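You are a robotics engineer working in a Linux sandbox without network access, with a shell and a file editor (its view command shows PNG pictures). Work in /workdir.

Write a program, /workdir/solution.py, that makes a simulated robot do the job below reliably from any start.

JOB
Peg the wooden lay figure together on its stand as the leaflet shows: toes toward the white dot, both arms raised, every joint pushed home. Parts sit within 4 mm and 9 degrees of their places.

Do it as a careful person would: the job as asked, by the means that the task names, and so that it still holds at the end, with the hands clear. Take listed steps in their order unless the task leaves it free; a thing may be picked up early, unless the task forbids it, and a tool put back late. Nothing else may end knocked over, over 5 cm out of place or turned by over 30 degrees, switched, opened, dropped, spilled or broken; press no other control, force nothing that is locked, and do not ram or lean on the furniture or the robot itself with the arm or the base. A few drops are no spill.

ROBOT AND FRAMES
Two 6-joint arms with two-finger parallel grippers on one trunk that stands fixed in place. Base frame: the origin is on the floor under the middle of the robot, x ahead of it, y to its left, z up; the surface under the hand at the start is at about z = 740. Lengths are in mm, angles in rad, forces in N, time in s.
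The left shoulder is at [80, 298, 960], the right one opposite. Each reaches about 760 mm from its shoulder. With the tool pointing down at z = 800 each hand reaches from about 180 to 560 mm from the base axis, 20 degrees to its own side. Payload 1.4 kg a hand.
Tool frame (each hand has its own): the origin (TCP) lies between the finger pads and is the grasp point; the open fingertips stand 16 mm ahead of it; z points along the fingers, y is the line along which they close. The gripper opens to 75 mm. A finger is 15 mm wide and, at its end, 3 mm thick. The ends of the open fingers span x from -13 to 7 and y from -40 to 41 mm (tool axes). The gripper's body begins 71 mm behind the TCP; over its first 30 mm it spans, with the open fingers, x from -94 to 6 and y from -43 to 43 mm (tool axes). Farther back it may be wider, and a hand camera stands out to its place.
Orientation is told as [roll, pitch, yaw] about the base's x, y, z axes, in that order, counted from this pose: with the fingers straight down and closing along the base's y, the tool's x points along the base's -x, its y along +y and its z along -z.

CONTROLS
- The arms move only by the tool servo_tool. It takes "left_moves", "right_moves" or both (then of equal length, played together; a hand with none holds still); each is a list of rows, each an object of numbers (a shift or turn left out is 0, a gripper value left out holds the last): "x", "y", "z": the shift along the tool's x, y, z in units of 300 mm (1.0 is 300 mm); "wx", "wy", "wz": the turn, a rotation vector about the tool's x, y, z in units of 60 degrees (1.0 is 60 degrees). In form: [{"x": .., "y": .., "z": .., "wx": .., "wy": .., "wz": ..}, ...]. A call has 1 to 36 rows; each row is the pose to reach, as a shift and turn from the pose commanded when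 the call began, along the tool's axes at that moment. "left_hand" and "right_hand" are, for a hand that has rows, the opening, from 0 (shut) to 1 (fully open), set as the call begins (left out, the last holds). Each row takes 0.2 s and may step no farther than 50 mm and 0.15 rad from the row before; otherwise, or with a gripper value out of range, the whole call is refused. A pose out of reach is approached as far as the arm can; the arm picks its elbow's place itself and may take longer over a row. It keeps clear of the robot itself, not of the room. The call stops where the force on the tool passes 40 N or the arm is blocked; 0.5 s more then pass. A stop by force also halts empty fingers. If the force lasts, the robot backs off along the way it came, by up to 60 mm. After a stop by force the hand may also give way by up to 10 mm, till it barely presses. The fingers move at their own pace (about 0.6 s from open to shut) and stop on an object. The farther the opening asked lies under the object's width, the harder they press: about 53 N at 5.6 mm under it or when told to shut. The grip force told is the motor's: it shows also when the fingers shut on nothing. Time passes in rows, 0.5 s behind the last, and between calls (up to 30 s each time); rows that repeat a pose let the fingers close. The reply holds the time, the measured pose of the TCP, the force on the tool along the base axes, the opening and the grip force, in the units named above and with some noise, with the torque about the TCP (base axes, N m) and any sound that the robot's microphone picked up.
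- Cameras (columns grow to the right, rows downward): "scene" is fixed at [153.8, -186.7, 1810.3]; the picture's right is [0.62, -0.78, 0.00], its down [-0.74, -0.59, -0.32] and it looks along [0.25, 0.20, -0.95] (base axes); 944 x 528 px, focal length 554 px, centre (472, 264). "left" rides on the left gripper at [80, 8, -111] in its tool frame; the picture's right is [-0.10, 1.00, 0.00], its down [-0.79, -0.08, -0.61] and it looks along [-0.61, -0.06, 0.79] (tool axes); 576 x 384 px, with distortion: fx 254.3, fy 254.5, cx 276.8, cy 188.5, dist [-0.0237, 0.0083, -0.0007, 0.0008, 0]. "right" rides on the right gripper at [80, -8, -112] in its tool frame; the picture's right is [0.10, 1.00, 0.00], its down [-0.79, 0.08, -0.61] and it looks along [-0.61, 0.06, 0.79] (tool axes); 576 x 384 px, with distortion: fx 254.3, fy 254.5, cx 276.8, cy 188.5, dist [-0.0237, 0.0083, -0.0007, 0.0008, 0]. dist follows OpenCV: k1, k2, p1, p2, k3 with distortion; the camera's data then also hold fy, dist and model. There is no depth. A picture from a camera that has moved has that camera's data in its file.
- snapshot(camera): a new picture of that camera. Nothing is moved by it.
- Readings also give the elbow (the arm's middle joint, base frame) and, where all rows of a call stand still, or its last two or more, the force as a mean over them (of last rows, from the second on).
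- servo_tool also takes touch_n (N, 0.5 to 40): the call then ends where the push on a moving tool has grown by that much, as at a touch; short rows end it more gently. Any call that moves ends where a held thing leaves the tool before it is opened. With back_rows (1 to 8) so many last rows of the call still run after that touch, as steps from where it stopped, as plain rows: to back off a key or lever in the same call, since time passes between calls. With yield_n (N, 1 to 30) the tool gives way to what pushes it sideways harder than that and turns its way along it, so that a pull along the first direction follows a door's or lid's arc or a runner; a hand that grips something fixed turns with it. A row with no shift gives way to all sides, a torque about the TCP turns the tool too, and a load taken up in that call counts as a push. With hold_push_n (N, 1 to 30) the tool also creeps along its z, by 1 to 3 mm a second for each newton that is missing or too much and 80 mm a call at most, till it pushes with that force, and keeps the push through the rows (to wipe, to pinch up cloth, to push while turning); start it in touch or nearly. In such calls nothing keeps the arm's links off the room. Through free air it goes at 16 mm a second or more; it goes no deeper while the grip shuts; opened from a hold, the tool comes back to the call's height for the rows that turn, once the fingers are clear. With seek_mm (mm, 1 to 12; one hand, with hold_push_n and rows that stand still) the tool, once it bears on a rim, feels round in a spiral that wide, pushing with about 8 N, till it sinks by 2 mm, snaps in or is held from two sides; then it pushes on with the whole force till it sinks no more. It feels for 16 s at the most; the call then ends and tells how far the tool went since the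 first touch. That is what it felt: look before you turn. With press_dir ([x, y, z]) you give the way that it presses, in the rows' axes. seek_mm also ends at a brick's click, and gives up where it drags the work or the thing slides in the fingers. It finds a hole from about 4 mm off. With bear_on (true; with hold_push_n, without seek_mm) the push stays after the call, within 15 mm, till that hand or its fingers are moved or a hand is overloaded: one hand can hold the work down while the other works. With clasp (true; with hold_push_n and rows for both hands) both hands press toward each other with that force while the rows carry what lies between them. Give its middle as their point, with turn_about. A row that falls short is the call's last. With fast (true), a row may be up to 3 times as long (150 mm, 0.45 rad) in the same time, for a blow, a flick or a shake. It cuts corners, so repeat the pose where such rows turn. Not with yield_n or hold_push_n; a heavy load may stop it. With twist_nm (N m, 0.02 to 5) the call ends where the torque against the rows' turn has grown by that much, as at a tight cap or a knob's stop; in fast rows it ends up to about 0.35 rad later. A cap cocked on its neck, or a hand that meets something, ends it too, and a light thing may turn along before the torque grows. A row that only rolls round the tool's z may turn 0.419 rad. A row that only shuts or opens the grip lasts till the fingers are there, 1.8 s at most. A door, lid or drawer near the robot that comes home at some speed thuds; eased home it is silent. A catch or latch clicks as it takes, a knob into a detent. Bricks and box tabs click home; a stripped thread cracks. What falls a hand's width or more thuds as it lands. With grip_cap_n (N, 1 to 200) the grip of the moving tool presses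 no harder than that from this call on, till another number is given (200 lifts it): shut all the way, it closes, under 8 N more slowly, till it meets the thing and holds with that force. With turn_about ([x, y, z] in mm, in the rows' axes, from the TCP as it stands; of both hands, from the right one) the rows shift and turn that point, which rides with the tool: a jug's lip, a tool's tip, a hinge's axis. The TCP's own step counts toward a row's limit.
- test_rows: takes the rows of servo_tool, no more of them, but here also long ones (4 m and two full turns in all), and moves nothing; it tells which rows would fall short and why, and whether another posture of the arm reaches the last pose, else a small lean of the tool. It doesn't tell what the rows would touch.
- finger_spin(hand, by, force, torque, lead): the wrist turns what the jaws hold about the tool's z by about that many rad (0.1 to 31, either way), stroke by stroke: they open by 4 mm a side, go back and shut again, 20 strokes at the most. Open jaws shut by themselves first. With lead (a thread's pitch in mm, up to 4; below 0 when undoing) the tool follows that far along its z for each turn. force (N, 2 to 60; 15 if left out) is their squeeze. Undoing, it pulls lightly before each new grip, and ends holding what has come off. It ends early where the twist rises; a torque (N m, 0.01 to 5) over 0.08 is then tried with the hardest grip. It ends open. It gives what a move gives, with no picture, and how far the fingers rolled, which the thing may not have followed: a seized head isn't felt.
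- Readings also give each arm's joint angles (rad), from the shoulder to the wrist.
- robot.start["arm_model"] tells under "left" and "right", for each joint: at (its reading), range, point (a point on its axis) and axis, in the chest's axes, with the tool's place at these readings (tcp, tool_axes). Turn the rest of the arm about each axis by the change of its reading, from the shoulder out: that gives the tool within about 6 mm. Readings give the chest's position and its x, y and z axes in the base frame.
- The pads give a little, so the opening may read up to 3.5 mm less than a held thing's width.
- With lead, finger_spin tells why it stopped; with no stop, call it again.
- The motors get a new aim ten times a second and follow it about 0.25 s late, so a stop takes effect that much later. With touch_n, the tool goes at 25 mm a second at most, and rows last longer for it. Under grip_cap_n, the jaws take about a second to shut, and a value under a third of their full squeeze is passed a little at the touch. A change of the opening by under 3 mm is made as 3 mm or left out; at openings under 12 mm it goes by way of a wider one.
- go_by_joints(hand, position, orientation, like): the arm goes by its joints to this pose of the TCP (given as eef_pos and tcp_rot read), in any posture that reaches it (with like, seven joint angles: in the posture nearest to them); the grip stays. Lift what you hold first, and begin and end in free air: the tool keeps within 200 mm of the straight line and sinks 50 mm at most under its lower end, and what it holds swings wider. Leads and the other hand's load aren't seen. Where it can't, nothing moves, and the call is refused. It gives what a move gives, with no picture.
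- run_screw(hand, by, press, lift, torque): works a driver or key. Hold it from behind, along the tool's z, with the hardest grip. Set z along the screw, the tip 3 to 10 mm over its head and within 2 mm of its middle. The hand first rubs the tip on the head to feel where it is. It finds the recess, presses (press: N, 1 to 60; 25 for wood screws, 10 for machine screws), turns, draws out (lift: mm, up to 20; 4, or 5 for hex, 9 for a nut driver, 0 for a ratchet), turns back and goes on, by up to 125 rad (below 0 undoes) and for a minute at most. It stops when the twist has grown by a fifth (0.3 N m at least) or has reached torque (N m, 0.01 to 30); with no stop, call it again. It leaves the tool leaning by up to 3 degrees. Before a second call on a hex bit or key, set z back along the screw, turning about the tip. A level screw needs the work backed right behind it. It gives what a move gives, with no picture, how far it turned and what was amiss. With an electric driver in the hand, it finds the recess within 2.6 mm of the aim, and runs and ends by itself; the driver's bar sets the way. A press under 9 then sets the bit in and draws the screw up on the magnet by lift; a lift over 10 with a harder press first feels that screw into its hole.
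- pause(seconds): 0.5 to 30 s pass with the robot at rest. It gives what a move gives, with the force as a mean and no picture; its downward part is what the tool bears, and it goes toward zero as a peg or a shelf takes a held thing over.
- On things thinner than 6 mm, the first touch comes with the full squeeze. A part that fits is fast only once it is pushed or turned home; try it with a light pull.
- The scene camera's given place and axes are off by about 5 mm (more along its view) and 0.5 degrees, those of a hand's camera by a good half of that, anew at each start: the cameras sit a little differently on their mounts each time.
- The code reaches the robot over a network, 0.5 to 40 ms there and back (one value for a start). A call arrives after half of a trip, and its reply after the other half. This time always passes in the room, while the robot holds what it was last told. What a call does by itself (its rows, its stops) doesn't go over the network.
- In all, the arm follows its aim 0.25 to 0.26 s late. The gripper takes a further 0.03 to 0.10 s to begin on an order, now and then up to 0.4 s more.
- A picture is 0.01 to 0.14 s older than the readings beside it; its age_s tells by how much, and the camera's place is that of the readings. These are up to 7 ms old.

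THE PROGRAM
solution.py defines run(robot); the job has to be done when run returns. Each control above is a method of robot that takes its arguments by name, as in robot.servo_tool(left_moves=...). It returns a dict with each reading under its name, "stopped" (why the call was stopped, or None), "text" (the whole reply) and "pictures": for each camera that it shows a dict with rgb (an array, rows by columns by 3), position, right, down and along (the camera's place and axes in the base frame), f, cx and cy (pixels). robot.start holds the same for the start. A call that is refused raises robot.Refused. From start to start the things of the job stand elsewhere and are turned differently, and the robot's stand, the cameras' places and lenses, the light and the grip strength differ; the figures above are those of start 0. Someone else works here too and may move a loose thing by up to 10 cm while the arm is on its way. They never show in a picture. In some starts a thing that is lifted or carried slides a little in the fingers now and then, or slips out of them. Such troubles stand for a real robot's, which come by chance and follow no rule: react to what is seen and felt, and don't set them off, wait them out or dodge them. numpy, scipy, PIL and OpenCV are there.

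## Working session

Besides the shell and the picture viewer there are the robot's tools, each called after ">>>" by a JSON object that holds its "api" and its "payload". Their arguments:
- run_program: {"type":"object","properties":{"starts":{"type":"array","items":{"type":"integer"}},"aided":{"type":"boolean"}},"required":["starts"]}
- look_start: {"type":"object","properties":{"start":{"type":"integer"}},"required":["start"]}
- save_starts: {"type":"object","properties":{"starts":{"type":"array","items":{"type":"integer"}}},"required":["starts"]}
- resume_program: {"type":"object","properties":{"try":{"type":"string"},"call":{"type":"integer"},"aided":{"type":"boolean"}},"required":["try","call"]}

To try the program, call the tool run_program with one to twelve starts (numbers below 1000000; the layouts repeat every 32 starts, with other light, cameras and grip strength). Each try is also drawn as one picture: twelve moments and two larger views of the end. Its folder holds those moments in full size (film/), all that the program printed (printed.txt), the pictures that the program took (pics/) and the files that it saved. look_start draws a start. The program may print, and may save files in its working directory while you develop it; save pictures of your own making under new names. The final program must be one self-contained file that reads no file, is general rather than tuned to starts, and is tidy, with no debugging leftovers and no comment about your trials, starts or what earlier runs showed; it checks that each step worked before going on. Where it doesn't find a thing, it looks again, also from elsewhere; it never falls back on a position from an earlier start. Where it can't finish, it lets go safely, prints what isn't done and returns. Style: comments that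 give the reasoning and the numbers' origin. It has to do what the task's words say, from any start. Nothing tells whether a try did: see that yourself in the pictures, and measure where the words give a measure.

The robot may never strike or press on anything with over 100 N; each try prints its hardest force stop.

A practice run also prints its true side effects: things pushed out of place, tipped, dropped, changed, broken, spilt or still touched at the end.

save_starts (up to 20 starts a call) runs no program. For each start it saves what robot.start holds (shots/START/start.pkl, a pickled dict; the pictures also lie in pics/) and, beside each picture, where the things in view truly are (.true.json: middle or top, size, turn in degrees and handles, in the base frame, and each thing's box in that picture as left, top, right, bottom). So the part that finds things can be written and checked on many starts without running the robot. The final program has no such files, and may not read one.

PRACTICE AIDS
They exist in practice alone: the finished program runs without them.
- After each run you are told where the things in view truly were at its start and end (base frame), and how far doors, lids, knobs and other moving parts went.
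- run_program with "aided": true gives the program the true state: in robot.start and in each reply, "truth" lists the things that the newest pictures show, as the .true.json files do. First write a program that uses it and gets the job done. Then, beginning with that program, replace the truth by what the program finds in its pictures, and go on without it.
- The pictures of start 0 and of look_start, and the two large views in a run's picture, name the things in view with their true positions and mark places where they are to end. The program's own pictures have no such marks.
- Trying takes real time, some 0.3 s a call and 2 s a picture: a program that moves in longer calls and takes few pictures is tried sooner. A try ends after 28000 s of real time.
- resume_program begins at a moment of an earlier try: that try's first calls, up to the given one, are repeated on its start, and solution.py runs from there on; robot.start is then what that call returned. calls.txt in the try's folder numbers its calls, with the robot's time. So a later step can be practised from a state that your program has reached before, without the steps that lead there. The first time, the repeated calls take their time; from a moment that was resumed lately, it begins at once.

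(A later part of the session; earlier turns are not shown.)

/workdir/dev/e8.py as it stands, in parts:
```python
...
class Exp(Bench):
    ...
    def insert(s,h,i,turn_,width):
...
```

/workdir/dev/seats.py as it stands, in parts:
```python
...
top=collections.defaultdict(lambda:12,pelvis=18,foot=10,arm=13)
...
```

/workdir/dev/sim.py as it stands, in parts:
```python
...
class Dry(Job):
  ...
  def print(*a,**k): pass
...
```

```bash
cd /workdir; sed -n 60,199p src/s4_shapes.py
```

```text
    def balls(self):
        """A few balls that stand for the piece to within about 1.5 mm."""
        bare = self.skin()
        half = np.ptp(self.corners, axis=0) / 2
        centres = self.centre + grid(*[np.arange(-(h // 2), h // 2 + 1) * 2 for h in half])
        radii = self.depth(centres) + 0.8
        centres, radii = centres[radii > 2], radii[radii > 2]
        covers = cdist(centres, bare) < radii[:, None] + 2
        chosen = []
        while covers.shape[1] > 0.04 * len(bare) and covers.any():
            chosen.append((covers.sum(1) + 0.01 * radii).argmax())
            covers = covers[:, ~covers[chosen[-1]]]
        return np.c_[centres[chosen], radii[chosen]]


def peg(x, z, square=False, height=12.):
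    """A dark peg, 6 mm across, with its chamfer."""
    rings = (0, 2.95), (height - 1.6, 2.95), (height, 1.85)
    if square:
        return Piece(np.concatenate([block((-r, -r, h), (r, r, h))[::2] for h, r in rings]) + [x, 0, z], DARK)
    return Piece(lathe(*rings, sides=12) + [x, 0, z], DARK)


class Shape:
    """A kind of part. Its origin is the mouth of its socket, z is up, and toes point along -y.

    period: the turn about z after which it looks the same (0 for a round part).
    grips: where the pads may lie, as (height or point, direction of closing or None for any, width, cost).
    lies: how it rests when it has fallen over, as (tilt, azimuth of the side that is down) in degrees;
    in these poses its centre of mass lies lowest."""

    def __init__(self, name, period, grips, *pieces, lies=()):
        self.name, self.period, self.grips = name, period, grips
        self.pieces = [p if isinstance(p, Piece) else Piece(p) for p in pieces]
        self.corners = np.concatenate([p.corners for p in self.pieces])
        self.centre = (self.corners.min(0) + self.corners.max(0)) / 2
        self.radius = norm(self.corners - self.centre).max()
        # Each resting pose, the upright one first.
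        self.rests = [self.lowered(turn(1, tilt * DEG) @ turn(2, -azimuth * DEG)) for tilt, azimuth in ((0, 0), *lies)]

    def lowered(self, M):
        """The same turn, with the shape's middle over the origin of a level surface that it touches."""
        return shift(*-carry(M, self.centre)[:2], -carry(M, self.corners)[:, 2].min()) @ M

    def skin(self):
        return np.concatenate([p.skin() for p in self.pieces])

    def balls(self):
        return np.concatenate([p.balls() for p in self.pieces])


X, Y = np.eye(3)[:2]
FOOT = Shape('foot', 2 * np.pi, [(13, X, 19.5, 0), (16, None, 18.5, .5), (29, None, 6, 6)],
             lathe((0, 10), (7, 10), (14, 9.3), (21, 8)),
             np.array([(s * x, -y, k * (16.4 - 0.325 * y)) for s in (1, -1) for k in (0, 1)
                       for x, y in ((8.6, 4.7), (9.8, 18.3), (10.3, 24.5), (9.2, 32.5), (4.3, 38))]),
             peg(0, 21), lies=[(96, 0), (96, 180)])
SHIN = Shape('shin', 0, [(34, None, 21.4, 0), (55.7, None, 19.4, 1.5)],
             lathe((0, 7), (10, 8.3), (20, 9.7), (30, 10.5), (36, 10.7), (42, 10), (48, 7)),
             bead(55.7, 9.7, 48, 62), peg(0, 62), lies=[(88, 0)])
THIGH = Shape('thigh', 0, [(41, None, 26, 0), (58, None, 22.6, 1.5)],
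              lathe((0, 9.1), (12, 10.5), (24, 11.7), (36, 12.9), (46, 13.1), (51, 8.2)),
              bead(58.1, 11.3, 50, 66), peg(0, 66), lies=[(85, 0)])
PELVIS = Shape('pelvis', np.pi, [(16, Y, 36, 0), (16, X, 67, 2), (44, X, 6, 5), (44, Y, 6, 5)],
               lathe((0, 33.5, 17.6), (8, 33.5, 18.1), (20, 33.3, 18), (28, 30.3, 16.4), (36, 22.8, 12.3),
                     sides=32, power=3.), peg(0, 36, True), lies=[(90, 90)])
WAIST = Shape('waist ball', np.pi / 2, [(13, None, 31, 0), (30, X, 6, 4), (30, Y, 6, 4)],
              bead(11, 15.5, 0, 22), peg(0, 22, True), lies=[(116, 0)])
TORSO = Shape('torso', np.pi, [(34, Y, 39.6, 0), (66, None, 6, 3), (10, X, 70, ROUGH + 6)],
              lathe((0, 25.6, 13.7), (10, 31.3, 16), (20, 35.7, 18.2), (30, 39.1, 19.8), (40, 39.9, 19.9), sides=32),
              lathe((40, 20, 19.1), (48, 18.6, 18.2), (54, 15.3, 14.8), (58, 9.2, 9.2)),
              peg(0, 58), peg(32, 40, True, 13.5), peg(-32, 40, True, 13.5), lies=[(84, 90), (107, 90)])
NECK = Shape('neck', 0, [(12, None, 16, 0), (25, None, 6, 4)],
             lathe((0, 8.9), (6, 7.8)), lathe((6, 7.8), (17, 8)), peg(0, 17), lies=[(93, 0)])
HEAD = Shape('head', 0, [(25, None, 32.6, 0)],
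             lathe((0, 8.1), (6, 11.8), (13, 14.7), (21, 16.3), (28, 16.3), (35, 14.2), (41, 9.7), (44, 2.5)),
             lies=[(82, 0)])
ARM = Shape('arm', 2 * np.pi, [(11, None, 22, 0), ((19, 0, 10), Y, 17.8, .3), ((53, 0, 10.5), None, 20.8, 1.5),
                               ((53, 0, 25), None, 6, 4)],
            bead(8.6, 11.1, 0, 19.6), bead(9.5, 10.4, 0, 17.2, 53),
            lathe((8, 7.5), (19, 8.9), (32, 8), (46, 6.6), sides=16)[:, [2, 0, 1]] + [0, 0, 9.5],
            peg(53, 17.2), lies=[(113, 90), (113, -90)])
FOREARM = Shape('forearm', 0, [(14, None, 17, 0), (40, None, 14.4, 1.5)],
                lathe((0, 7), (8, 8.6), (16, 8.4), (26, 7.1), (34, 6.1)), bead(39.9, 7.2, 34, 44),
                peg(0, 44), lies=[(93, 0)])
HAND = Shape('hand', np.pi, [(height, turn(2, angle * DEG)[:3, 0], size * width, extra + cost)
                             for height, size, extra in ((13, 1, 0), (18, .99, .3))
                             for angle, width, cost in ((0, 22.4, 0), (90, 14.2, 0), (15, 22, 1.3), (-15, 22, 1.3))],
             lathe((0, 9.8, 6.2), (6, 10.9, 7.1), (14, 11.2, 7.1), (23, 10.2, 6.6), (30, 8.1, 5.3), (36, 3.3, 2.1)),
             lies=[(96, 90)])
STAND = Shape('stand', 2 * np.pi, [], Piece(lathe((0, 64), (13.5, 64), (18, 59), (20, 52), sides=48), OTHER),
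              Piece(lathe((20, 1.95), (187, 1.95), sides=8), OTHER), peg(19, 20, True, 10), peg(-19, 20, True, 10))
STAND.balls = np.r_[[(0, 0, z, 2.5) for z in range(21, 187, 3)], [(x, 0, 26, 5) for x in (19, -19)]]

# The leaflet's steps in their order: the part, the step that it sits on (None: the stand), its place
# there and its turn. Steps of the same shape may be done in either order.
STEPS = [(FOOT, None, (19, 0, 20), 0), (FOOT, None, (-19, 0, 20), 0),
         (SHIN, 0, (0, 0, 21), 0), (SHIN, 1, (0, 0, 21), 0),
         (THIGH, 2, (0, 0, 62), 0), (THIGH, 3, (0, 0, 62), 0),
         (PELVIS, None, (0, 0, 169), 0), (WAIST, 6, (0, 0, 36), 0), (TORSO, 7, (0, 0, 22), 0),
         (NECK, 8, (0, 0, 58), 0), (HEAD, 9, (0, 0, 17), 0),
         (ARM, 8, (32, 0, 40), 0), (ARM, 8, (-32, 0, 40), np.pi),
         (FOREARM, 11, (53, 0, 17.2), 0), (FOREARM, 12, (53, 0, 17.2), 0),
         (HAND, 13, (0, 0, 44), 0), (HAND, 14, (0, 0, 44), 0)]


class Body:
    """A shape somewhere, with the spread (mm and degrees, in the board's axes) of what is known of its pose.

    A rare stance has to fit the pictures better than a plain one, by its doubt."""

    def __init__(self, shape, pose, spread=(2, 2, .6, 1, 1, 6), doubt=0.):
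        self.shape, self.pose, self.spread, self.doubt = shape, pose, np.array(spread, float), doubt
        self.support, self.points, self.peg = 0, 0, 1

    @property
    def there(self):
        """Whether the last fit has found it. An arm that has rolled over only differs by its peg."""
        return self.support > THERE and self.peg > 0.4

    @property
    def centre(self):
        return carry(self.pose, self.shape.centre)

    @property
    def balls(self):
        return moved_balls(self.pose, self.shape.balls)

    @property
    def tilt(self):
        return np.arccos(np.clip(self.pose[2, 2], -1, 1))


def moved_balls(M, balls):
    return np.c_[carry(M, balls[:, :3]), balls[:, 3]]
```

```bash
cd /workdir; ls runs/033_start17/*.jpg | tail -20; grep -n "WOBBLE\|IN_GRIP\|THERE =" src/*.py | head; cat src/s5_fit.py
```

```text
runs/033_start17/p0922.jpg
runs/033_start17/p0939.jpg
runs/033_start17/p0976.jpg
runs/033_start17/p1052.jpg
runs/033_start17/p1069.jpg
runs/033_start17/s0129_00.jpg
runs/033_start17/s0174_01.jpg
runs/033_start17/s0229_02.jpg
runs/033_start17/s0257_03.jpg
runs/033_start17/s0301_04.jpg
runs/033_start17/s0328_05.jpg
runs/033_start17/s0423_06.jpg
runs/033_start17/s0487_07.jpg
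runs/033_start17/s0519_08.jpg
runs/033_start17/s0562_09.jpg
runs/033_start17/s0605_10.jpg
runs/033_start17/s0700_12.jpg
runs/033_start17/s0968_07.jpg
runs/033_start17/s1043_08.jpg
runs/033_start17/s1089_09.jpg
src/s4_shapes.py:9:THERE = 0.5
src/s8_bench.py:11:WOBBLE = np.array([.8, .8, .4, 1, 1, 1.5])
src/s8_bench.py:13:AT_REST, IN_GRIP, PINCHED = np.array([(2, 2, 1, 2, 2, 4), (1.5, 1.5, 1.5, 4, 4, 5), (3, 3, 2, 7, 7, 14)])
src/s9_job.py:49:    def measure_hold(self, hand, spread=IN_GRIP):
src/s9_job.py:81:            part.spread = 1.5 * IN_GRIP
src/s9_job.py:147:        self.measure_hold(hand, PINCHED if leg.rough else IN_GRIP)
src/s9_job.py:336:        miss, part.spread = gap(self.slot(step), part.pose), WOBBLE
src/s9_job.py:339:            part.pose, part.spread, miss[5] = part.pose @ turn(2, -miss[5] * DEG), WOBBLE * [1, 1, 1, 1, 1, .01], 0
# ---------------------------------------------------------------------------------------------
# Fitting shapes to pictures by their outlines
# ---------------------------------------------------------------------------------------------

def outline(view, body, spacing):
    """Points (own frame) on the outline of the body's pieces, their outward normals in the picture,
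    and the number of the piece that each lies on."""
    found = []
    for k, piece in enumerate(body.shape.pieces):
        uv = view.project(carry(body.pose, piece.corners))
        a = cv2.convexHull(uv.astype(np.float32), returnPoints=False)[:, 0]
        b = np.roll(a, -1)
        sides = uv[b] - uv[a]
        run = np.r_[0, np.cumsum(norm(sides))]
        count = int(np.clip(run[-1] / spacing, 8, 150))
        at = (np.arange(count) + 0.5) * run[-1] / count
        side = np.clip(np.searchsorted(run, at) - 1, 0, len(a) - 1)
        t = ((at - run[side]) / np.maximum(np.diff(run)[side], 1e-9))[:, None]
        found.append((piece.corners[a[side]] * (1 - t) + piece.corners[b[side]] * t,
                      unit(sides[side, ::-1] * [1, -1]), np.full(count, k)))
    return [np.concatenate(column) for column in zip(*found)]


def in_sight(view, points, finish, others, own=None, pieces=None):
    """Which outline points nothing hides, and which of them have no wood of a part right behind."""
    eye = view.pose[:3, 3]
    seen = view.inside(view.project(points), 3) & (view.local(points)[:, 2] > 30)
    clear = np.ones(len(points), bool)
    rays = unit(points - eye)
    for body in others:
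        if norm(np.cross(rays, body.centre - eye)).min() > body.shape.radius + 2:
            continue
        back = inv(body.pose)
        own_eye, own_points = carry(back, eye), carry(back, points)
        for k, piece in enumerate(body.shape.pieces):
            at = piece.crossing(own_eye, own_points, 0.4 if body is own else 1.)
            if body is own:
                at[pieces == k] = np.inf
            seen &= at > 1
            if piece.finish == WOOD:
                clear &= np.isinf(at) | (finish != WOOD)
    return seen, seen & clear


def visible_outline(view, body, others, spacing=2.5):
    """The part of the body's outline that should show as an edge: points, normals and finishes."""
    points, normals, pieces = outline(view, body, spacing)
    finish = np.array([p.finish for p in body.shape.pieces])[pieces]
    around = [body] + [b for b in others if b is not body] + view.screens
    keep = in_sight(view, carry(body.pose, points), finish, around, body, pieces)[1]
    return points[keep], normals[keep], finish[keep]


def edge_profiles(view, uv, normals, reach):
    """The strength of edges along each normal, and the offsets (pixels) that it is given for. A change
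    of colour counts more than one of brightness, which a shadow makes too."""
    offsets = np.arange(-reach - 1, reach + 1.01, 0.5)
    profile = sample(view.smooth, uv[:, None] + offsets[:, None] * normals[:, None])
    change = (profile[:, 2:] - profile[:, :-2]) * np.sqrt(80 / (profile.mean((1, 2), keepdims=True) + 10))
    grey = change.mean(2, keepdims=True)
    return np.sqrt(grey[..., 0] ** 2 + 4 * ((change - grey) ** 2).sum(2)), offsets[1:-1]


def find_edges(view, uv, normals, reach):
    """How far (pixels) along each normal the best edge lies, and its strength."""
    strength, offsets = edge_profiles(view, uv, normals, reach)
    return peak_offset(strength * np.exp(-(offsets / (2 * reach)) ** 2), offsets)


def sidestep(view, bodies, others):
    """The shift of a camera, up to 5 mm across its view, that puts the most of some outlines on edges.
    A fit that sets out farther off may take one side of a peg for the other."""
    steps = grid(*[np.arange(-5, 5.1, .5)] * 2, [0])
    score = np.full(len(steps), 100.)
    for body in bodies:
        if view.shows(body.centre, body.shape.radius):
            points, normals, _ = visible_outline(view, body, others)
            if len(points) > 5:
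                local = view.local(carry(body.pose, points))
                strength, offsets = edge_profiles(view, view.pixels(local), normals, 14)
                slide = -np.einsum('ni,nij->nj', normals, view.flow(local)) @ steps.T
                at = np.interp(slide, offsets, range(len(offsets))).round().astype(int)
                score += np.sqrt(np.take_along_axis(strength, at, 1)).sum(0)
    return view.pose[:3, :3] @ steps[np.argmax(score * (1 - 0.01 * norm(steps)))]


def fit(bodies, views, others=(), reaches=(5, 3.5, 2.5, 1.5, 1.5), keep_views=False):
    """Moves the bodies and the views, each within its spread, until the outlines lie on edges.

    Each body gets its support (the share of its visible outline that lies on an edge), the number
    of points that this rests on, and the same share for its pegs alone."""
    things = list(bodies) + list(views)
    starts = [thing.pose for thing in things]
    axes = [np.kron(np.eye(2), body.pose[:3, :3]) / body.spread[:, None] for body in bodies]
    priors = [A.T @ A for A in axes] + [np.linalg.inv(view.cov) for view in views]
    for reach in reaches:
        H = block_diag(*priors)
        pull = np.concatenate([P @ gap(thing.pose, start) for P, thing, start in zip(priors, things, starts)])
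        hits = [[np.zeros((0, 2), bool)] for _ in bodies]
        for (i, body), (j, view) in itertools.product(enumerate(bodies), enumerate(views, len(bodies))):
            if not view.shows(body.centre, body.shape.radius):
                continue
            points, normals, finish = visible_outline(view, body, list(bodies) + list(others))
            if len(points) < 6:
                continue
            local = view.local(carry(body.pose, points))
            uv = view.pixels(local)
            miss, strength = find_edges(view, uv, normals, reach)
            # Neighbouring points share their errors, hence the factor; an edge on the ground has a shadow.
            weight = (strength > 4) * (abs(miss) < reach) / (3 * ((0.1 + 0.15 * reach) ** 2 + miss ** 2))
            weight *= np.where(carry(body.pose, points)[:, 2] < 1.5, 0.3, 1)
            push = np.einsum('ni,nij->nj', normals, view.flow(local)) @ view.pose[:3, :3].T @ body.pose[:3, :3]
            J = np.c_[push, np.cross(points, push) * DEG, np.einsum('ni,nij->nj', normals, view.own_flow(local))]
            # An outline may come out 2 % or 0.3 pixels too large or small; that says little about distance.
            swell = np.c_[0.02 * ((uv - view.project(body.centre)) * normals).sum(1), np.full(len(uv), 0.3)]
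            weighed = J.T * weight
            weighed -= weighed @ swell @ np.linalg.solve(swell.T * weight @ swell + np.eye(2), swell.T * weight)
            at = np.r_[6 * i:6 * i + 6, 6 * j:6 * j + 6]
            H[np.ix_(at, at)] += weighed @ J
            pull[at] += weighed @ miss
            hits[i].append(np.c_[(strength > 4) & (abs(miss) < 0.8), finish == DARK])
        cov = np.linalg.inv(H)
        for thing, step in zip(things, (cov @ pull).reshape(-1, 6)):
            thing.pose = thing.pose @ motion(step)
    for i, body in enumerate(bodies):
        found, dark = np.concatenate(hits[i]).T
        body.support, body.points = found.sum() / (len(found) + 5), len(found)
        body.peg = (found[dark].sum() + 3) / (dark.sum() + 3)
    for j, view in enumerate(views, len(bodies)):
        if keep_views:
            view.cov = cov[6 * j:6 * j + 6, 6 * j:6 * j + 6]
        else:
            view.pose = starts[j]
```

View /workdir/runs/033_start17/s0700_12.jpg

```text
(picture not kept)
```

```bash
cd /workdir; for s in 16 17 18 19 20 21; do echo == $s; awk '/SEAT 10 /{p=1;print;next} p&&/^ +e /{print;next} {p=0}' runs/033_start$s/out.txt | sed 's/true-est//; s/  */ /g; s/\[ /[/g' | cut -c1-110; done
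```

```text
== 16
 SEAT 10 call 414 t 588
 e [-1.7 -0.9 24.5 -1.4 -0.2 -0.5] 0.93 par [-0.2 0.1 0.2 -0. 0. 0. ] 0.92 F [-2. -2. -2.] tell [21, 20] 
 e [3. 0.6 15.3 -0.5 -0.2 -0.1] 0.94 par [-0.1 0.1 0.1 0.2 0.1 0. ] 0.93 F [-1. -2. -2.] tell [26, 21] 
 e [0.8 -0.8 18. 0.1 -0.2 -0. ] 0.95 par [-0.1 0.1 -0. 0.1 -0. 0. ] 0.94 F [3. 1. 0.] tell [24, 21] 
 e [0.8 -1.4 12.1 1.1 0.4 -0.1] 0.95 par [-0.1 0.5 -0.1 -0.7 -1. -0. ] 0.91 F [4. 2. 2.] tell [29, 21] 
 e [-0.6 1. 16.8 0.1 0. 0.2] 0.94 par [-0.1 0.2 0.1 -0.1 -0. -0. ] 0.94 F [3. 2. 2.] tell [25, 21] 
 e [0.4 -0.7 16.5 -0. -0.2 -0.1] 0.93 par [-0. 0.1 -0. -0. -0.1 -0. ] 0.94 F [2. 1. 1.] tell [25, 22] 
 e [-0.7 -2.7 12.2 1.3 0.8 0.3] 0.95 par [-0.4 0.6 -0.2 -0.9 -1. -0. ] 0.91 F [1. 0. 1.] tell [28, 19] 
 e [-1.2 1.7 15.9 -0.2 0.1 0.1] 0.95 par [0.2 0. 0.2 0.1 -0.2 0. ] 0.94 F [4. 2. 2.] tell [25, 21] 
 e [-1.4 1.6 16. -0. 0.6 0.1] 0.94 par [-0. -0. 0. -0.3 -0. 0. ] 0.95 F [4. 2. 2.] tell [25, 16] 2nd 
 e [1.1 -1.1 20.1 0.8 0. 0.2] 0.92 par [-0. 0.1 -0. -0.4 0. 0. ] 0.93 F [-2. -2. -3.] tell [22, 15] 
 e [-0.2 -0.8 16.3 0.3 0.2 -0.2] 0.93 par [0. -0. 0. -0.1 -0.1 -0. ] 0.93 F [3. 1. 2.] tell [25, 17] 
 e [-0.1 -1.7 12.1 1.6 1. -0.4] 0.92 par [-0.9 0.9 -0.2 -0.7 -0.3 -0. ] 0.92 F [3. 2. 4.] tell [29, 17] 
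 e [0.8 1.7 16.6 0.4 -0. -0.3] 0.93 par [-0.1 0.1 -0. 0. 0.2 0. ] 0.93 F [3. 2. 2.] tell [24, 15] 
 e [1.3 -1.1 15.9 0.2 0. -0.2] 0.94 par [-0. -0. -0. 0.1 -0. -0. ] 0.93 F [5. 2. 0.] tell [24, 16] 
 e [-0.3 -0.7 17.2 0.3 0.2 -0.1] 0.93 par [-0. -0.1 0. 0.1 0. 0. ] 0.93 F [4. 2. 2.] tell [24, 16] 
 e [-0.6 -2.2 12.1 1.2 0.8 -0.4] 0.93 par [-0.6 0.6 -0.1 -0.4 -0.4 -0. ] 0.92 F [4. 2. 4.] tell [28, 17] 
 e [1.5 0.8 16.4 0.1 -0.2 -0.2] 0.94 par [0. 0.1 0. -0.2 0.2 0. ] 0.93 F [4. 2. 3.] tell [24, 16] 
 e [1.3 0.5 16.7 -0.6 -0.2 -0.4] 0.94 par [0. 0.1 -0.1 0.1 0.1 0. ] 0.93 F [4. 2. 3.] tell [24, 21] 2nd 
 e [0.7 -1. 17.7 -0.3 -0.3 -0.6] 0.91 par [-0.1 0.3 -0.1 0.3 -0.2 -0. ] 0.94 F [1. 1. 0.] tell [23, 21] 
 e [-0.4 -2.2 12.5 0.9 0.4 0.2] 0.92 par [-0.7 0.9 -0.1 -0.8 -0.5 -0. ] 0.93 F [4. 1. 4.] tell [29, 21] 
 e [-0.6 0.7 16.6 0.1 0. -0.3] 0.93 par [0.1 0.1 0.1 0.3 0.2 0. ] 0.94 F [2. 1. 1.] tell [26, 21] 
 e [1.4 -0.6 17.8 -0.2 -0.2 -0. ] 0.92 par [-0.1 0. -0. -0. 0.2 0. ] 0.94 F [4. 2. 2.] tell [24, 20] 
 e [0.5 -1.1 17.1 0.2 0.1 -0. ] 0.91 par [-0.1 -0. -0. 0.1 -0. 0. ] 0.94 F [4. 2. 2.] tell [24, 21] 
 e [-0.3 -0. 7.8 0.1 0. 0.2] 0.90 par [0.1 -0.1 -0. 0.3 -0.2 0. ] 0.92 F [4. 2. 2.] tell [27, 20] 
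 e [-0. -0.1 1. -0.1 -0. 0.1] 0.91 par [0.2 -0.4 -0. 0.3 -0.1 0. ] 0.86 F [3. 3. 1.] tell [20, 16] 
 e [0.3 -0.3 0.3 -0.2 0.5 0.4] 0.96 par [-0.1 0.2 -0. -0. 0. -0. ] 0.81 
== 17
 SEAT 10 call 585 t 912
 e [-0.2 0.6 25. 3.2 -1.6 1.2] 0.92 par [0.3 -0.4 -0. -0.4 -0.4 -0. ] 0.95 F [1. -1. 1.] tell [27, 17] 
 e [0.7 -0.8 14.7 0.3 -0.3 0.6] 0.93 par [0.2 -0. 0. -0.2 0. -0. ] 0.93 F [-1. 0. 1.] tell [36, 17] 
 e [0.5 -0.6 5.9 0.3 -0.1 0.2] 0.91 par [0.1 -0.1 0. 0.1 0.2 0. ] 0.92 F [0. -1. 2.] tell [32, 15] 
 e [0.1 -0.5 1.4 0.7 0.7 0.1] 0.92 par [-0.2 -0.1 -0. 0.2 -0. 0. ] 0.86 F [-2. -2. 1.] tell [25, 11] 
 e [-0. 0.3 0.7 -0.1 0.8 0.3] 0.96 par [0. 0. -0. 0.1 0.1 0. ] 0.87 
== 18
 SEAT 10 call 500 t 674
 e [-1.9 2.6 25.8 -0.7 -0.8 -0.2] 0.86 par [-0.4 0.2 -0.1 0.2 -0.2 -0. ] 0.94 F [-3. -4. -3.] tell [24, 19] 
 e [-2.3 -3.2 16.2 -0. -0.1 0.4] 0.87 par [-0.2 0.1 -0.1 -0.2 -0.1 0. ] 0.94 F [4. 3. 2.] tell [28, 23] 
 e [0.3 -1.3 15.5 -0. -0.2 0.3] 0.89 par [-0.2 0.1 0. 0.1 0.1 0. ] 0.94 F [0. 0. -1.] tell [30, 23] 
 e [1. -1.6 12.3 0.8 0.6 0.4] 0.90 par [-0.4 0.5 -0.1 -0.8 -0.8 -0. ] 0.93 F [3. 2. 4.] tell [33, 21] 
 e [-1.5 -0.3 15.7 -0.2 -0.1 0.1] 0.92 par [-0.1 0.1 0. -0. 0. 0. ] 0.94 F [3. 4. 1.] tell [30, 23] 
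 e [-0.1 -2.3 17.1 0.1 0.2 0.5] 0.92 par [-0.2 -0. -0. 0.1 -0. -0. ] 0.94 F [4. 3. 2.] tell [29, 23] 
 e [1. -0.2 15.4 -0. -0.1 0.2] 0.91 par [-0. -0. -0. -0.2 -0. -0. ] 0.94 F [4. 3. 1.] tell [30, 23] 
 e [2.2 -0.8 12.5 0.9 0.7 0.3] 0.93 par [-0.5 0.8 -0.2 -0.9 -0.8 -0. ] 0.92 F [-1. -1. -1.] tell [33, 21] 
 e [-3. -0.3 16.8 0.2 0.1 0. ] 0.90 par [0. -0.1 0.1 0.1 0. 0. ] 0.94 F [-1. -0. -2.] tell [29, 22] 
 e [-2.8 0.6 18.7 1.1 0.8 -0.1] 0.88 par [0.4 0.1 0. -0.1 -0. 0. ] 0.95 F [-1. -0. -2.] tell [28, 16] 2nd 
 e [0. -1. 16.2 -0.2 -0.1 -0.1] 0.95 par [0.1 0. 0. -0.1 -0.2 -0. ] 0.94 F [-1. -1. -1.] tell [29, 17] 
 e [0.3 -1.1 12.2 1.1 0.9 -0. ] 0.87 par [-1. 0.6 -0.2 -0.2 -0.5 -0. ] 0.93 F [4. 3. 4.] tell [33, 17] 
 e [-2.2 -1.6 14. -0.3 -0.1 0.2] 0.90 par [-0. 0.1 -0. -0. 0.2 0. ] 0.94 F [-1. -1. -2.] tell [31, 18] 
 e [0.5 -1.2 17.7 0.1 0.1 -0.2] 0.95 par [-0.1 0.1 0. -0.1 -0.1 -0. ] 0.94 F [3. 4. 3.] tell [27, 17] 
 e [0.5 -1.1 12.2 0.9 0.8 -0.2] 0.89 par [-0.7 0.5 -0.2 -0.3 -0.6 -0. ] 0.93 F [3. 2. 2.] tell [33, 18] 
 e [-3.1 -0.6 18.6 -0.1 -0. -0.2] 0.93 par [0.1 0. 0.1 -0.1 -0. -0. ] 0.94 F [3. 3. 2.] tell [27, 18] 
 e [-2.7 -0.1 18.6 -0.4 0. 0.2] 0.95 par [0.1 0. -0.1 0.3 -0.1 -0. ] 0.95 F [3. 3. 2.] tell [27, 21] 2nd 
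 e [0.9 -0.6 16.1 -0.3 -0.3 -0.2] 0.94 par [-0.1 0.1 -0. 0.1 0.2 0. ] 0.94 F [4. 4. 2.] tell [29, 21] 
 e [1.1 -0.7 12.5 0.8 0.6 0.1] 0.95 par [-0.7 0.5 -0.1 -0.6 -0.8 -0. ] 0.94 F [2. 1. 2.] tell [33, 22] 
 e [-1.3 -0.2 15.6 0.1 -0. -0. ] 0.94 par [0.1 -0.1 0. -0. 0.1 0. ] 0.94 F [1. 0. -1.] tell [30, 21] 
 e [0.8 -1.4 18.3 -0. -0. 0.7] 0.94 par [-0.2 0.1 -0.1 0.1 0.1 0. ] 0.94 F [3. 3. 1.] tell [27, 21] 
 e [0.8 -0.2 17.7 0. 0.2 -0.2] 0.91 par [-0.1 0. 0. 0. 0.1 0. ] 0.94 F [-2. -1. -2.] tell [28, 21] 
 e [-0.3 0.3 5.7 -0.2 -0. 0.4] 0.92 par [0.3 -0.2 -0. -0.2 0.1 0. ] 0.92 F [3. 4. 2.] tell [31, 21] 
 e [-0.2 0.5 0.8 -0.2 -0.1 0.2] 0.91 par [0.2 0.2 -0. -0.2 0.1 -0. ] 0.86 F [3. 4. 2.] tell [24, 16] 
 e [-0. 0. 0.6 -0.6 -0.2 0.2] 0.96 par [0.3 -0.1 -0. 0. -0. -0. ] 0.84 
== 19
 SEAT 10 call 481 t 644
 e [-2.3 1.7 23.9 -1.8 1.8 0.7] 0.92 par [0.2 -0.1 -0.1 0.2 -0.1 -0. ] 0.93 F [-1. -1. 2.] tell [22, 20] 
 e [0.9 -1.1 16.6 -0.5 0. 0. ] 0.95 par [0.4 -0. 0.1 -0. 0.2 0. ] 0.94 F [2. -0. 1.] tell [26, 22] 
 e [-1.4 -0.5 16.4 -0.2 -0. 0. ] 0.94 par [0. -0.1 -0. 0.1 -0.1 -0. ] 0.93 F [4. -2. 2.] tell [26, 22] 
 e [-1. -0.1 17.5 0. -0. 0.1] 0.94 par [0. 0. -0.1 -0. -0. -0. ] 0.93 F [3. -1. 0.] tell [26, 21] 
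 e [-0.8 0.2 6.5 0.2 0.1 0.1] 0.94 par [-0.5 -0. 0.1 -0.2 -1.3 -0. ] 0.91 F [3. -2. 2.] tell [28, 19] 
 e [-0.4 0. 0.5 0.1 -0.1 0.3] 0.92 par [-0.4 -0. -0.1 0. -0.1 -0. ] 0.86 F [2. -1. 2.] tell [22, 16] 
 e [-0.3 -0. 0.5 -0. 0.2 0.7] 0.93 par [0.1 0.1 0. 0.1 -0. -0. ] 0.82 
== 20
 SEAT 10 call 490 t 722
 e [2.1 0.8 26.3 -1.9 -2.2 -0.5] 0.90 par [-0.2 0.1 -0. 0.2 0.4 0. ] 0.88 F [-3. -3. -4.] tell [20, 19] 
 e [0.7 -1.1 14.7 -0.3 -0.5 -0.1] 0.89 par [-0. 0. -0. 0.1 0.2 0. ] 0.92 F [1. 0. 1.] tell [25, 21] 
 e [0.3 -1.9 12.1 1.1 0.7 -0. ] 0.89 par [-0.6 0.8 -0.1 -1.2 -1. -0. ] 0.90 F [3. 0. 4.] tell [28, 18] 
 e [-1.8 0.9 14.7 -0.4 -0.5 0.1] 0.92 par [-0.1 -0.1 0.1 0.1 0.2 0. ] 0.90 F [3. 2. 2.] tell [24, 21] 
 e [0.8 -1.7 16.9 -0.3 -0.4 0.1] 0.90 par [-0. 0. 0.1 -0. 0. -0. ] 0.93 F [-1. -1. -3.] tell [24, 21] 
 e [0.7 -0.5 16.1 0.2 -0.1 -0.1] 0.92 par [0. 0. -0. -0. 0. -0.] 0.94 F [2. 2. 2.] tell [25, 20] 
 e [-0.1 -0.3 7.4 0.1 -0.5 -0.2] 0.92 par [0.1 -0.3 0.1 0.6 -0.2 0. ] 0.91 F [3. 2. 2.] tell [25, 19] 
 e [-0.4 -0.2 0.2 -0.3 -0.2 0.2] 0.90 par [-0.4 -0.6 -0. 0.4 -0.3 0. ] 0.84 F [2. 2. 2.] tell [17, 15] 
 e [-0.1 -0.3 0.3 -0.8 -0.3 0.1] 0.91 par [0.2 0.5 -0. -0.1 0.1 -0. ] 0.81 
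== 21
 SEAT 10 call 858 t 1103
 e [-0.5 4. 26.8 -0.6 -0.1 -0.5] 0.88 par [-0.1 -0.1 0. 0.2 0.1 0. ] 0.94 F [-4. -3. -2.] tell [21, 18] 
 e [-0.5 -0.8 18.3 0.3 0.3 0. ] 0.87 par [-0.4 0.3 0. 0.2 -0.2 0. ] 0.94 F [-2. 0. -3.] tell [24, 20] 
 e [0.3 -1.7 12.4 1.8 1.1 0.1] 0.92 par [-0.3 1.1 -0.1 -1.6 -0.5 -0. ] 0.92 F [4. 2. 3.] tell [30, 17] 
 e [-0.4 1.5 14.6 -0.3 -0.4 0.2] 0.86 par [-0. 0.1 0. 0. 0.1 -0. ] 0.94 F [2. 0. 1.] tell [26, 21] 
 e [0.5 -1.9 16.3 -0.1 0. 0.5] 0.91 par [-0.1 0.1 -0.1 0. 0.1 -0. ] 0.93 F [4. 2. 2.] tell [26, 21] 
 e [0.3 -1.6 22.2 0.2 0.3 -0. ] 0.89 par [-0.1 -0. -0. 0. -0.1 0. ] 0.93 F [2. 0. 2.] tell [22, 19] 
 e [0.9 0.3 16.8 0. 0.1 0.3] 0.90 par [-0.2 0.1 -0. 0.1 0.1 0. ] 0.94 F [4. 1. 2.] tell [25, 21] 
 e [0.7 0.1 4.2 -0.4 -0.3 -0.1] 0.90 par [0.4 0.1 -0. -0.7 0.5 -0. ] 0.89 F [4. 2. 3.] tell [25, 18] 
 e [0.1 0.5 0.7 -0. 0. 0. ] 0.90 par [0.5 0.3 -0. -0.1 0.1 -0. ] 0.86 F [4. 2. 2.] tell [21, 13] 
 e [0.6 -0.3 0.9 -0.3 -0. -0.1] 0.94 par [-0.1 -0. -0. -0.4 -0.1 -0. ] 0.76 
```

```bash
cd /workdir; for s in 16 17 18 19 20 21; do awk '/SEAT 1[12] /{p=1;next} p&&/^ +e /{l=$0;next} {if(p)print l;p=0}' runs/033_start$s/out.txt | sed 's/true-est//; s/  */ /g; s/\[ /[/g' | cut -c1-110; done; ls runs/033_start18/s*_10.jpg runs/033_start19/s*_10.jpg runs/033_start20/s*_10.jpg
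```

```text
 e [-0.6 -2.3 23. 1.5 4.9 0.7] 0.97 par [0.5 0.1 -0.2 0.2 -0.9 0. ] 0.87 F [-4. -0. -2.] tell [0, 34] 2nd 
 e [0.1 -0.5 -0.7 -0.3 1.2 1.2] 0.93 par [-0. 0. -0.1 0.2 -0.1 0.3] 0.87 
 e [-0.2 0.4 -0.5 -0.3 0.8 0.1] 0.94 par [-0.1 -0.1 -0. -0.2 0.2 -0.2] 0.90 
 e [0. 2. 14.3 -6.4 -2.1 4.2] 0.51 par [-0.4 0.1 0.2 -0.4 0. -0.1] 0.14 F [0. 0. -1.] tell [41, 9] 2nd 
 e [0.1 0.4 -0.3 -0.8 1.5 0.1] 0.96 par [-0. 0. -0.1 0.3 0.1 -0.6] 0.86 
 e [0.3 -0.6 -0.6 0.2 0.8 0.2] 0.97 par [-0. -0.2 -0.1 0.1 0.2 0.4] 0.89 
 e [0.1 0.3 0. -0.4 1.2 0.5] 0.93 par [-0. -0.3 0. -0.4 0.5 0.1] 0.87 
 e [0.1 0.8 0.4 -0.7 1. 0.9] 0.95 par [-0.4 0.1 -0. -0.4 0.7 0.9] 0.78 
 e [-0.9 0.2 0. -0.2 1.2 0.2] 0.93 par [0. 0.1 0.1 -0.1 0.8 -0.7] 0.88 
 e [0.2 -0.5 -0.6 -0.2 0.9 0.1] 0.92 par [0.3 0.1 0. -0.1 -0.3 0.1] 0.79 
 e [0.8 -1.5 15.9 0.1 -0.1 2. ] 0.95 par [-0. 0.1 0. 0.1 0.1 -0.2] 0.86 F [3. 2. 2.] tell [27, 8] 
 e [0.2 -0.6 -0.4 -0.1 1.1 1.7] 0.96 par [0.1 -0.1 0.1 0.2 0.2 0.5] 0.80 
 e [0.6 1.1 -0.4 0.2 0.7 -0.3] 0.94 par [0. -0.2 -0. -0.1 -0.3 -0.7] 0.86 
runs/033_start18/s0599_10.jpg
runs/033_start19/s0507_10.jpg
runs/033_start20/s0521_10.jpg
```

```bash
cd /workdir; ls runs | cut -c1-3 | sort | uniq -c | tail -12; cat > dev/thr.py <<'EOF'
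import sys,re,glob,collections
import numpy as np
sys.argv=[sys.argv[0],sys.argv[1]]
sys.path.insert(0,'/workdir/dev')
import seats
from seats import rows,top
A=[]
for r in rows:
    E=np.array(r['e']);t=top[r['pick'][0]]
    if not len(E): continue
    s=1 if r['pick'][1]=='l' else -1
    u=np.array([.57*s,.82]);v=np.array([.82,-.57*s])*s
    for k in range(1,len(E)):
        if E[k,2]<t+1.2 and E[k-1,2]>=t+1.2:
            f=-1 if r['step'] in (12,14,16) else 1
            h=f*E[k-1,:2];c=f*E[k,:2]
            A.append((r['pick'][0],r['pick'][1],r['step'],h@u,h@v,c@u,c@v,E[k,2]<t-2.7,E[k-1,2]-t,r['run']))
for name,grp in (('legs',('shin','thigh')),('waist/torso',('waist','torso')),('top',('neck','head')),('rigid',('foot','pelvis')),('arms',('arm','forearm','hand'))):
    G=[a for a in A if a[0] in grp];print(name,len(G))
    X=np.array([a[3:9] for a in G],float)
    for j,lab in ((0,'u'),(1,'v')):
        print('  ',lab,*['[%.1f,%.1f) %d/%d'%(lo,lo+.4,X[(X[:,j]>=lo)&(X[:,j]<lo+.4),4].sum(),((X[:,j]>=lo)&(X[:,j]<lo+.4)).sum()) for lo in np.arange(-2,1.6,.4)])
    ok=X[:,4]>0
    print('   hover mean ok',X[ok,:2].mean(0).round(2),'miss',X[~ok,:2].mean(0).round(2),'contact miss',X[~ok,2:4].mean(0).round(2),'sd of change',(X[~ok,2:4]-X[~ok,:2]).std(0).round(2))
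EOF
python3 dev/thr.py 28
```

```text
      1 022
      1 023
      1 024
      1 025
      1 026
      1 027
      1 028
      1 029
      6 030
      6 031
      6 032
      6 033
legs 119
   u [-2.0,-1.6) 1/1 [-1.6,-1.2) 13/18 [-1.2,-0.8) 23/29 [-0.8,-0.4) 30/37 [-0.4,-0.0) 20/24 [-0.0,0.4) 4/5 [0.4,0.8) 2/2 [0.8,1.2) 0/0 [1.2,1.6) 0/0
   v [-2.0,-1.6) 0/0 [-1.6,-1.2) 0/0 [-1.2,-0.8) 13/20 [-0.8,-0.4) 24/31 [-0.4,-0.0) 28/34 [-0.0,0.4) 21/24 [0.4,0.8) 7/8 [0.8,1.2) 0/0 [1.2,1.6) 0/0
   hover mean ok [-0.69 -0.26] miss [-1.31 -1.18] contact miss [ 0.39 -0.22] sd of change [2.2  3.55]
waist/torso 61
   u [-2.0,-1.6) 1/1 [-1.6,-1.2) 4/7 [-1.2,-0.8) 13/14 [-0.8,-0.4) 10/16 [-0.4,-0.0) 8/10 [-0.0,0.4) 6/8 [0.4,0.8) 2/3 [0.8,1.2) 0/0 [1.2,1.6) 0/0
   v [-2.0,-1.6) 0/0 [-1.6,-1.2) 1/1 [-1.2,-0.8) 2/3 [-0.8,-0.4) 9/12 [-0.4,-0.0) 12/13 [-0.0,0.4) 8/13 [0.4,0.8) 10/15 [0.8,1.2) 2/4 [1.2,1.6) 0/0
   hover mean ok [-0.58 -0.03] miss [-0.53  0.15] contact miss [-0.16  0.02] sd of change [1.26 1.05]
top 88
   u [-2.0,-1.6) 0/0 [-1.6,-1.2) 1/13 [-1.2,-0.8) 10/25 [-0.8,-0.4) 15/24 [-0.4,-0.0) 10/16 [-0.0,0.4) 7/9 [0.4,0.8) 1/1 [0.8,1.2) 0/0 [1.2,1.6) 0/0
   v [-2.0,-1.6) 0/0 [-1.6,-1.2) 0/0 [-1.2,-0.8) 3/3 [-0.8,-0.4) 4/7 [-0.4,-0.0) 15/28 [-0.0,0.4) 15/29 [0.4,0.8) 6/18 [0.8,1.2) 1/3 [1.2,1.6) 0/0
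   hover mean ok [-0.48 -0.02] miss [-0.83  0.16] contact miss [-1.02  0.07] sd of change [1.47 0.94]
rigid 81
   u [-2.0,-1.6) 3/4 [-1.6,-1.2) 10/15 [-1.2,-0.8) 19/26 [-0.8,-0.4) 11/17 [-0.4,-0.0) 10/14 [-0.0,0.4) 2/3 [0.4,0.8) 0/0 [0.8,1.2) 0/0 [1.2,1.6) 0/0
   v [-2.0,-1.6) 1/3 [-1.6,-1.2) 1/5 [-1.2,-0.8) 5/11 [-0.8,-0.4) 13/18 [-0.4,-0.0) 18/21 [-0.0,0.4) 8/10 [0.4,0.8) 6/8 [0.8,1.2) 2/3 [1.2,1.6) 1/1
   hover mean ok [-0.84 -0.22] miss [-0.68 -0.51] contact miss [-0.2  -0.51] sd of change [2.02 1.46]
arms 137
   u [-2.0,-1.6) 0/0 [-1.6,-1.2) 8/8 [-1.2,-0.8) 23/26 [-0.8,-0.4) 37/44 [-0.4,-0.0) 24/33 [-0.0,0.4) 12/15 [0.4,0.8) 3/4 [0.8,1.2) 1/1 [1.2,1.6) 1/1
   v [-2.0,-1.6) 0/0 [-1.6,-1.2) 8/9 [-1.2,-0.8) 12/16 [-0.8,-0.4) 27/31 [-0.4,-0.0) 27/31 [-0.0,0.4) 20/26 [0.4,0.8) 8/12 [0.8,1.2) 4/5 [1.2,1.6) 3/3
   hover mean ok [-0.5  -0.26] miss [-1.08 -0.87] contact miss [-0.31 -0.4 ] sd of change [1.47 3.1 ]
```

```bash
cd /workdir; rm -rf dev/src_old8; cp -r src dev/src_old8; cat dev/ed.py; cat dev/mk.sh; cat dev/state.py; grep -n "def motion" -A10 src/s1_geom.py; grep -n "def turn" -A8 src/s1_geom.py; ls runs/033_start17/call06*.pkl runs/033_start21/call0[159]*.pkl
```

```text
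def sub(f,a,b,n=1):
    import glob
    f=glob.glob('/workdir/src/%s_*.py'%f)[0] if '/' not in f else f
    s=open(f).read();assert s.count(a)>=1,(f,a);assert n==0 or s.count(a)==n,(f,a,s.count(a));open(f,'w').write(s.replace(a,b))
#!/bin/bash
cd /workdir; (echo "import os;os.environ['OMP_NUM_THREADS']='1';os.environ['OPENBLAS_NUM_THREADS']='1'"; cat src/s*.py; for f in "$@"; do cat dev/$f.py; echo; done) > solution.py
mkdir -p /tmp/imp; cd /tmp/imp; python3 -c "exec(compile(open('/workdir/solution.py').read(),'solution.py','exec')); print('import ok')"
import io
class _P(pickle.Pickler):
    def persistent_id(s,o):
        if isinstance(o,Rec): return ('robot',)
        if isinstance(o,Shape): return ('jaws',)+o.key if o.name=='gripper' else ('shape',o.name)
        if isinstance(o,type) and o.__name__ in globals() and globals()[o.__name__] is o and o.__module__ not in('numpy','builtins') and not o.__module__.startswith('scipy'): return ('class',o.__name__)
    def reducer_override(s,o):
        if isinstance(o,(Bench,Hand,Calibration,Body,View)):
            d=dict(o.__dict__)
            if isinstance(o,View): d['cache']={}
            return (copyreg._reconstructor,(type(o),object,None),d)
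        return NotImplemented
import copyreg
def dump(obj,name):
    with open(name,'wb') as f: _P(f).dump(obj)
def undump(name,robot):
    class U(pickle.Unpickler):
        def persistent_load(s,p):
            if p[0]=='robot': return robot
            if p[0]=='jaws': return jaw_shape(*p[1:])
            if p[0]=='shape': return {x.name:x for x in SHAPES+[STAND]}[p[1]]
            return globals()[p[1]]
    return U(open(name,'rb')).load()

_js=jaw_shape
def jaw_shape(*k):
    x=_js(*k);x.key=k;return x
31:def motion(v):
32-    """The pose for a 6-vector of shift (mm) and rotation vector (degrees)."""
33-    v = np.asarray(v, float)
34-    M = np.zeros(v.shape[:-1] + (4, 4))
35-    M[..., :3, :3] = Rotation.from_rotvec(v[..., 3:] * DEG).as_matrix()
36-    M[..., :3, 3] = v[..., :3]
37-    M[..., 3, 3] = 1
38-    return M
39-
40-
41-def gap(A, B):
11:def turn(axis, angle):
12-    """A turn about x (0), y (1) or z (2); a stack of turns for an array of angles."""
13-    angle = np.asarray(angle, float)
14-    M = np.zeros(angle.shape + (4, 4))
15-    i, j = (axis + 1) % 3, (axis + 2) % 3
16-    M[..., 3, 3] = M[..., axis, axis] = 1
17-    M[..., i, i] = M[..., j, j] = np.cos(angle)
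18-    M[..., j, i] = np.sin(angle)
19-    M[..., i, j] = -M[..., j, i]
runs/033_start17/call0605.pkl
runs/033_start17/call0611.pkl
runs/033_start17/call0620.pkl
runs/033_start21/call0113.pkl
runs/033_start21/call0162.pkl
runs/033_start21/call0178.pkl
runs/033_start21/call0519.pkl
runs/033_start21/call0547.pkl
runs/033_start21/call0594.pkl
runs/033_start21/call0901.pkl
```

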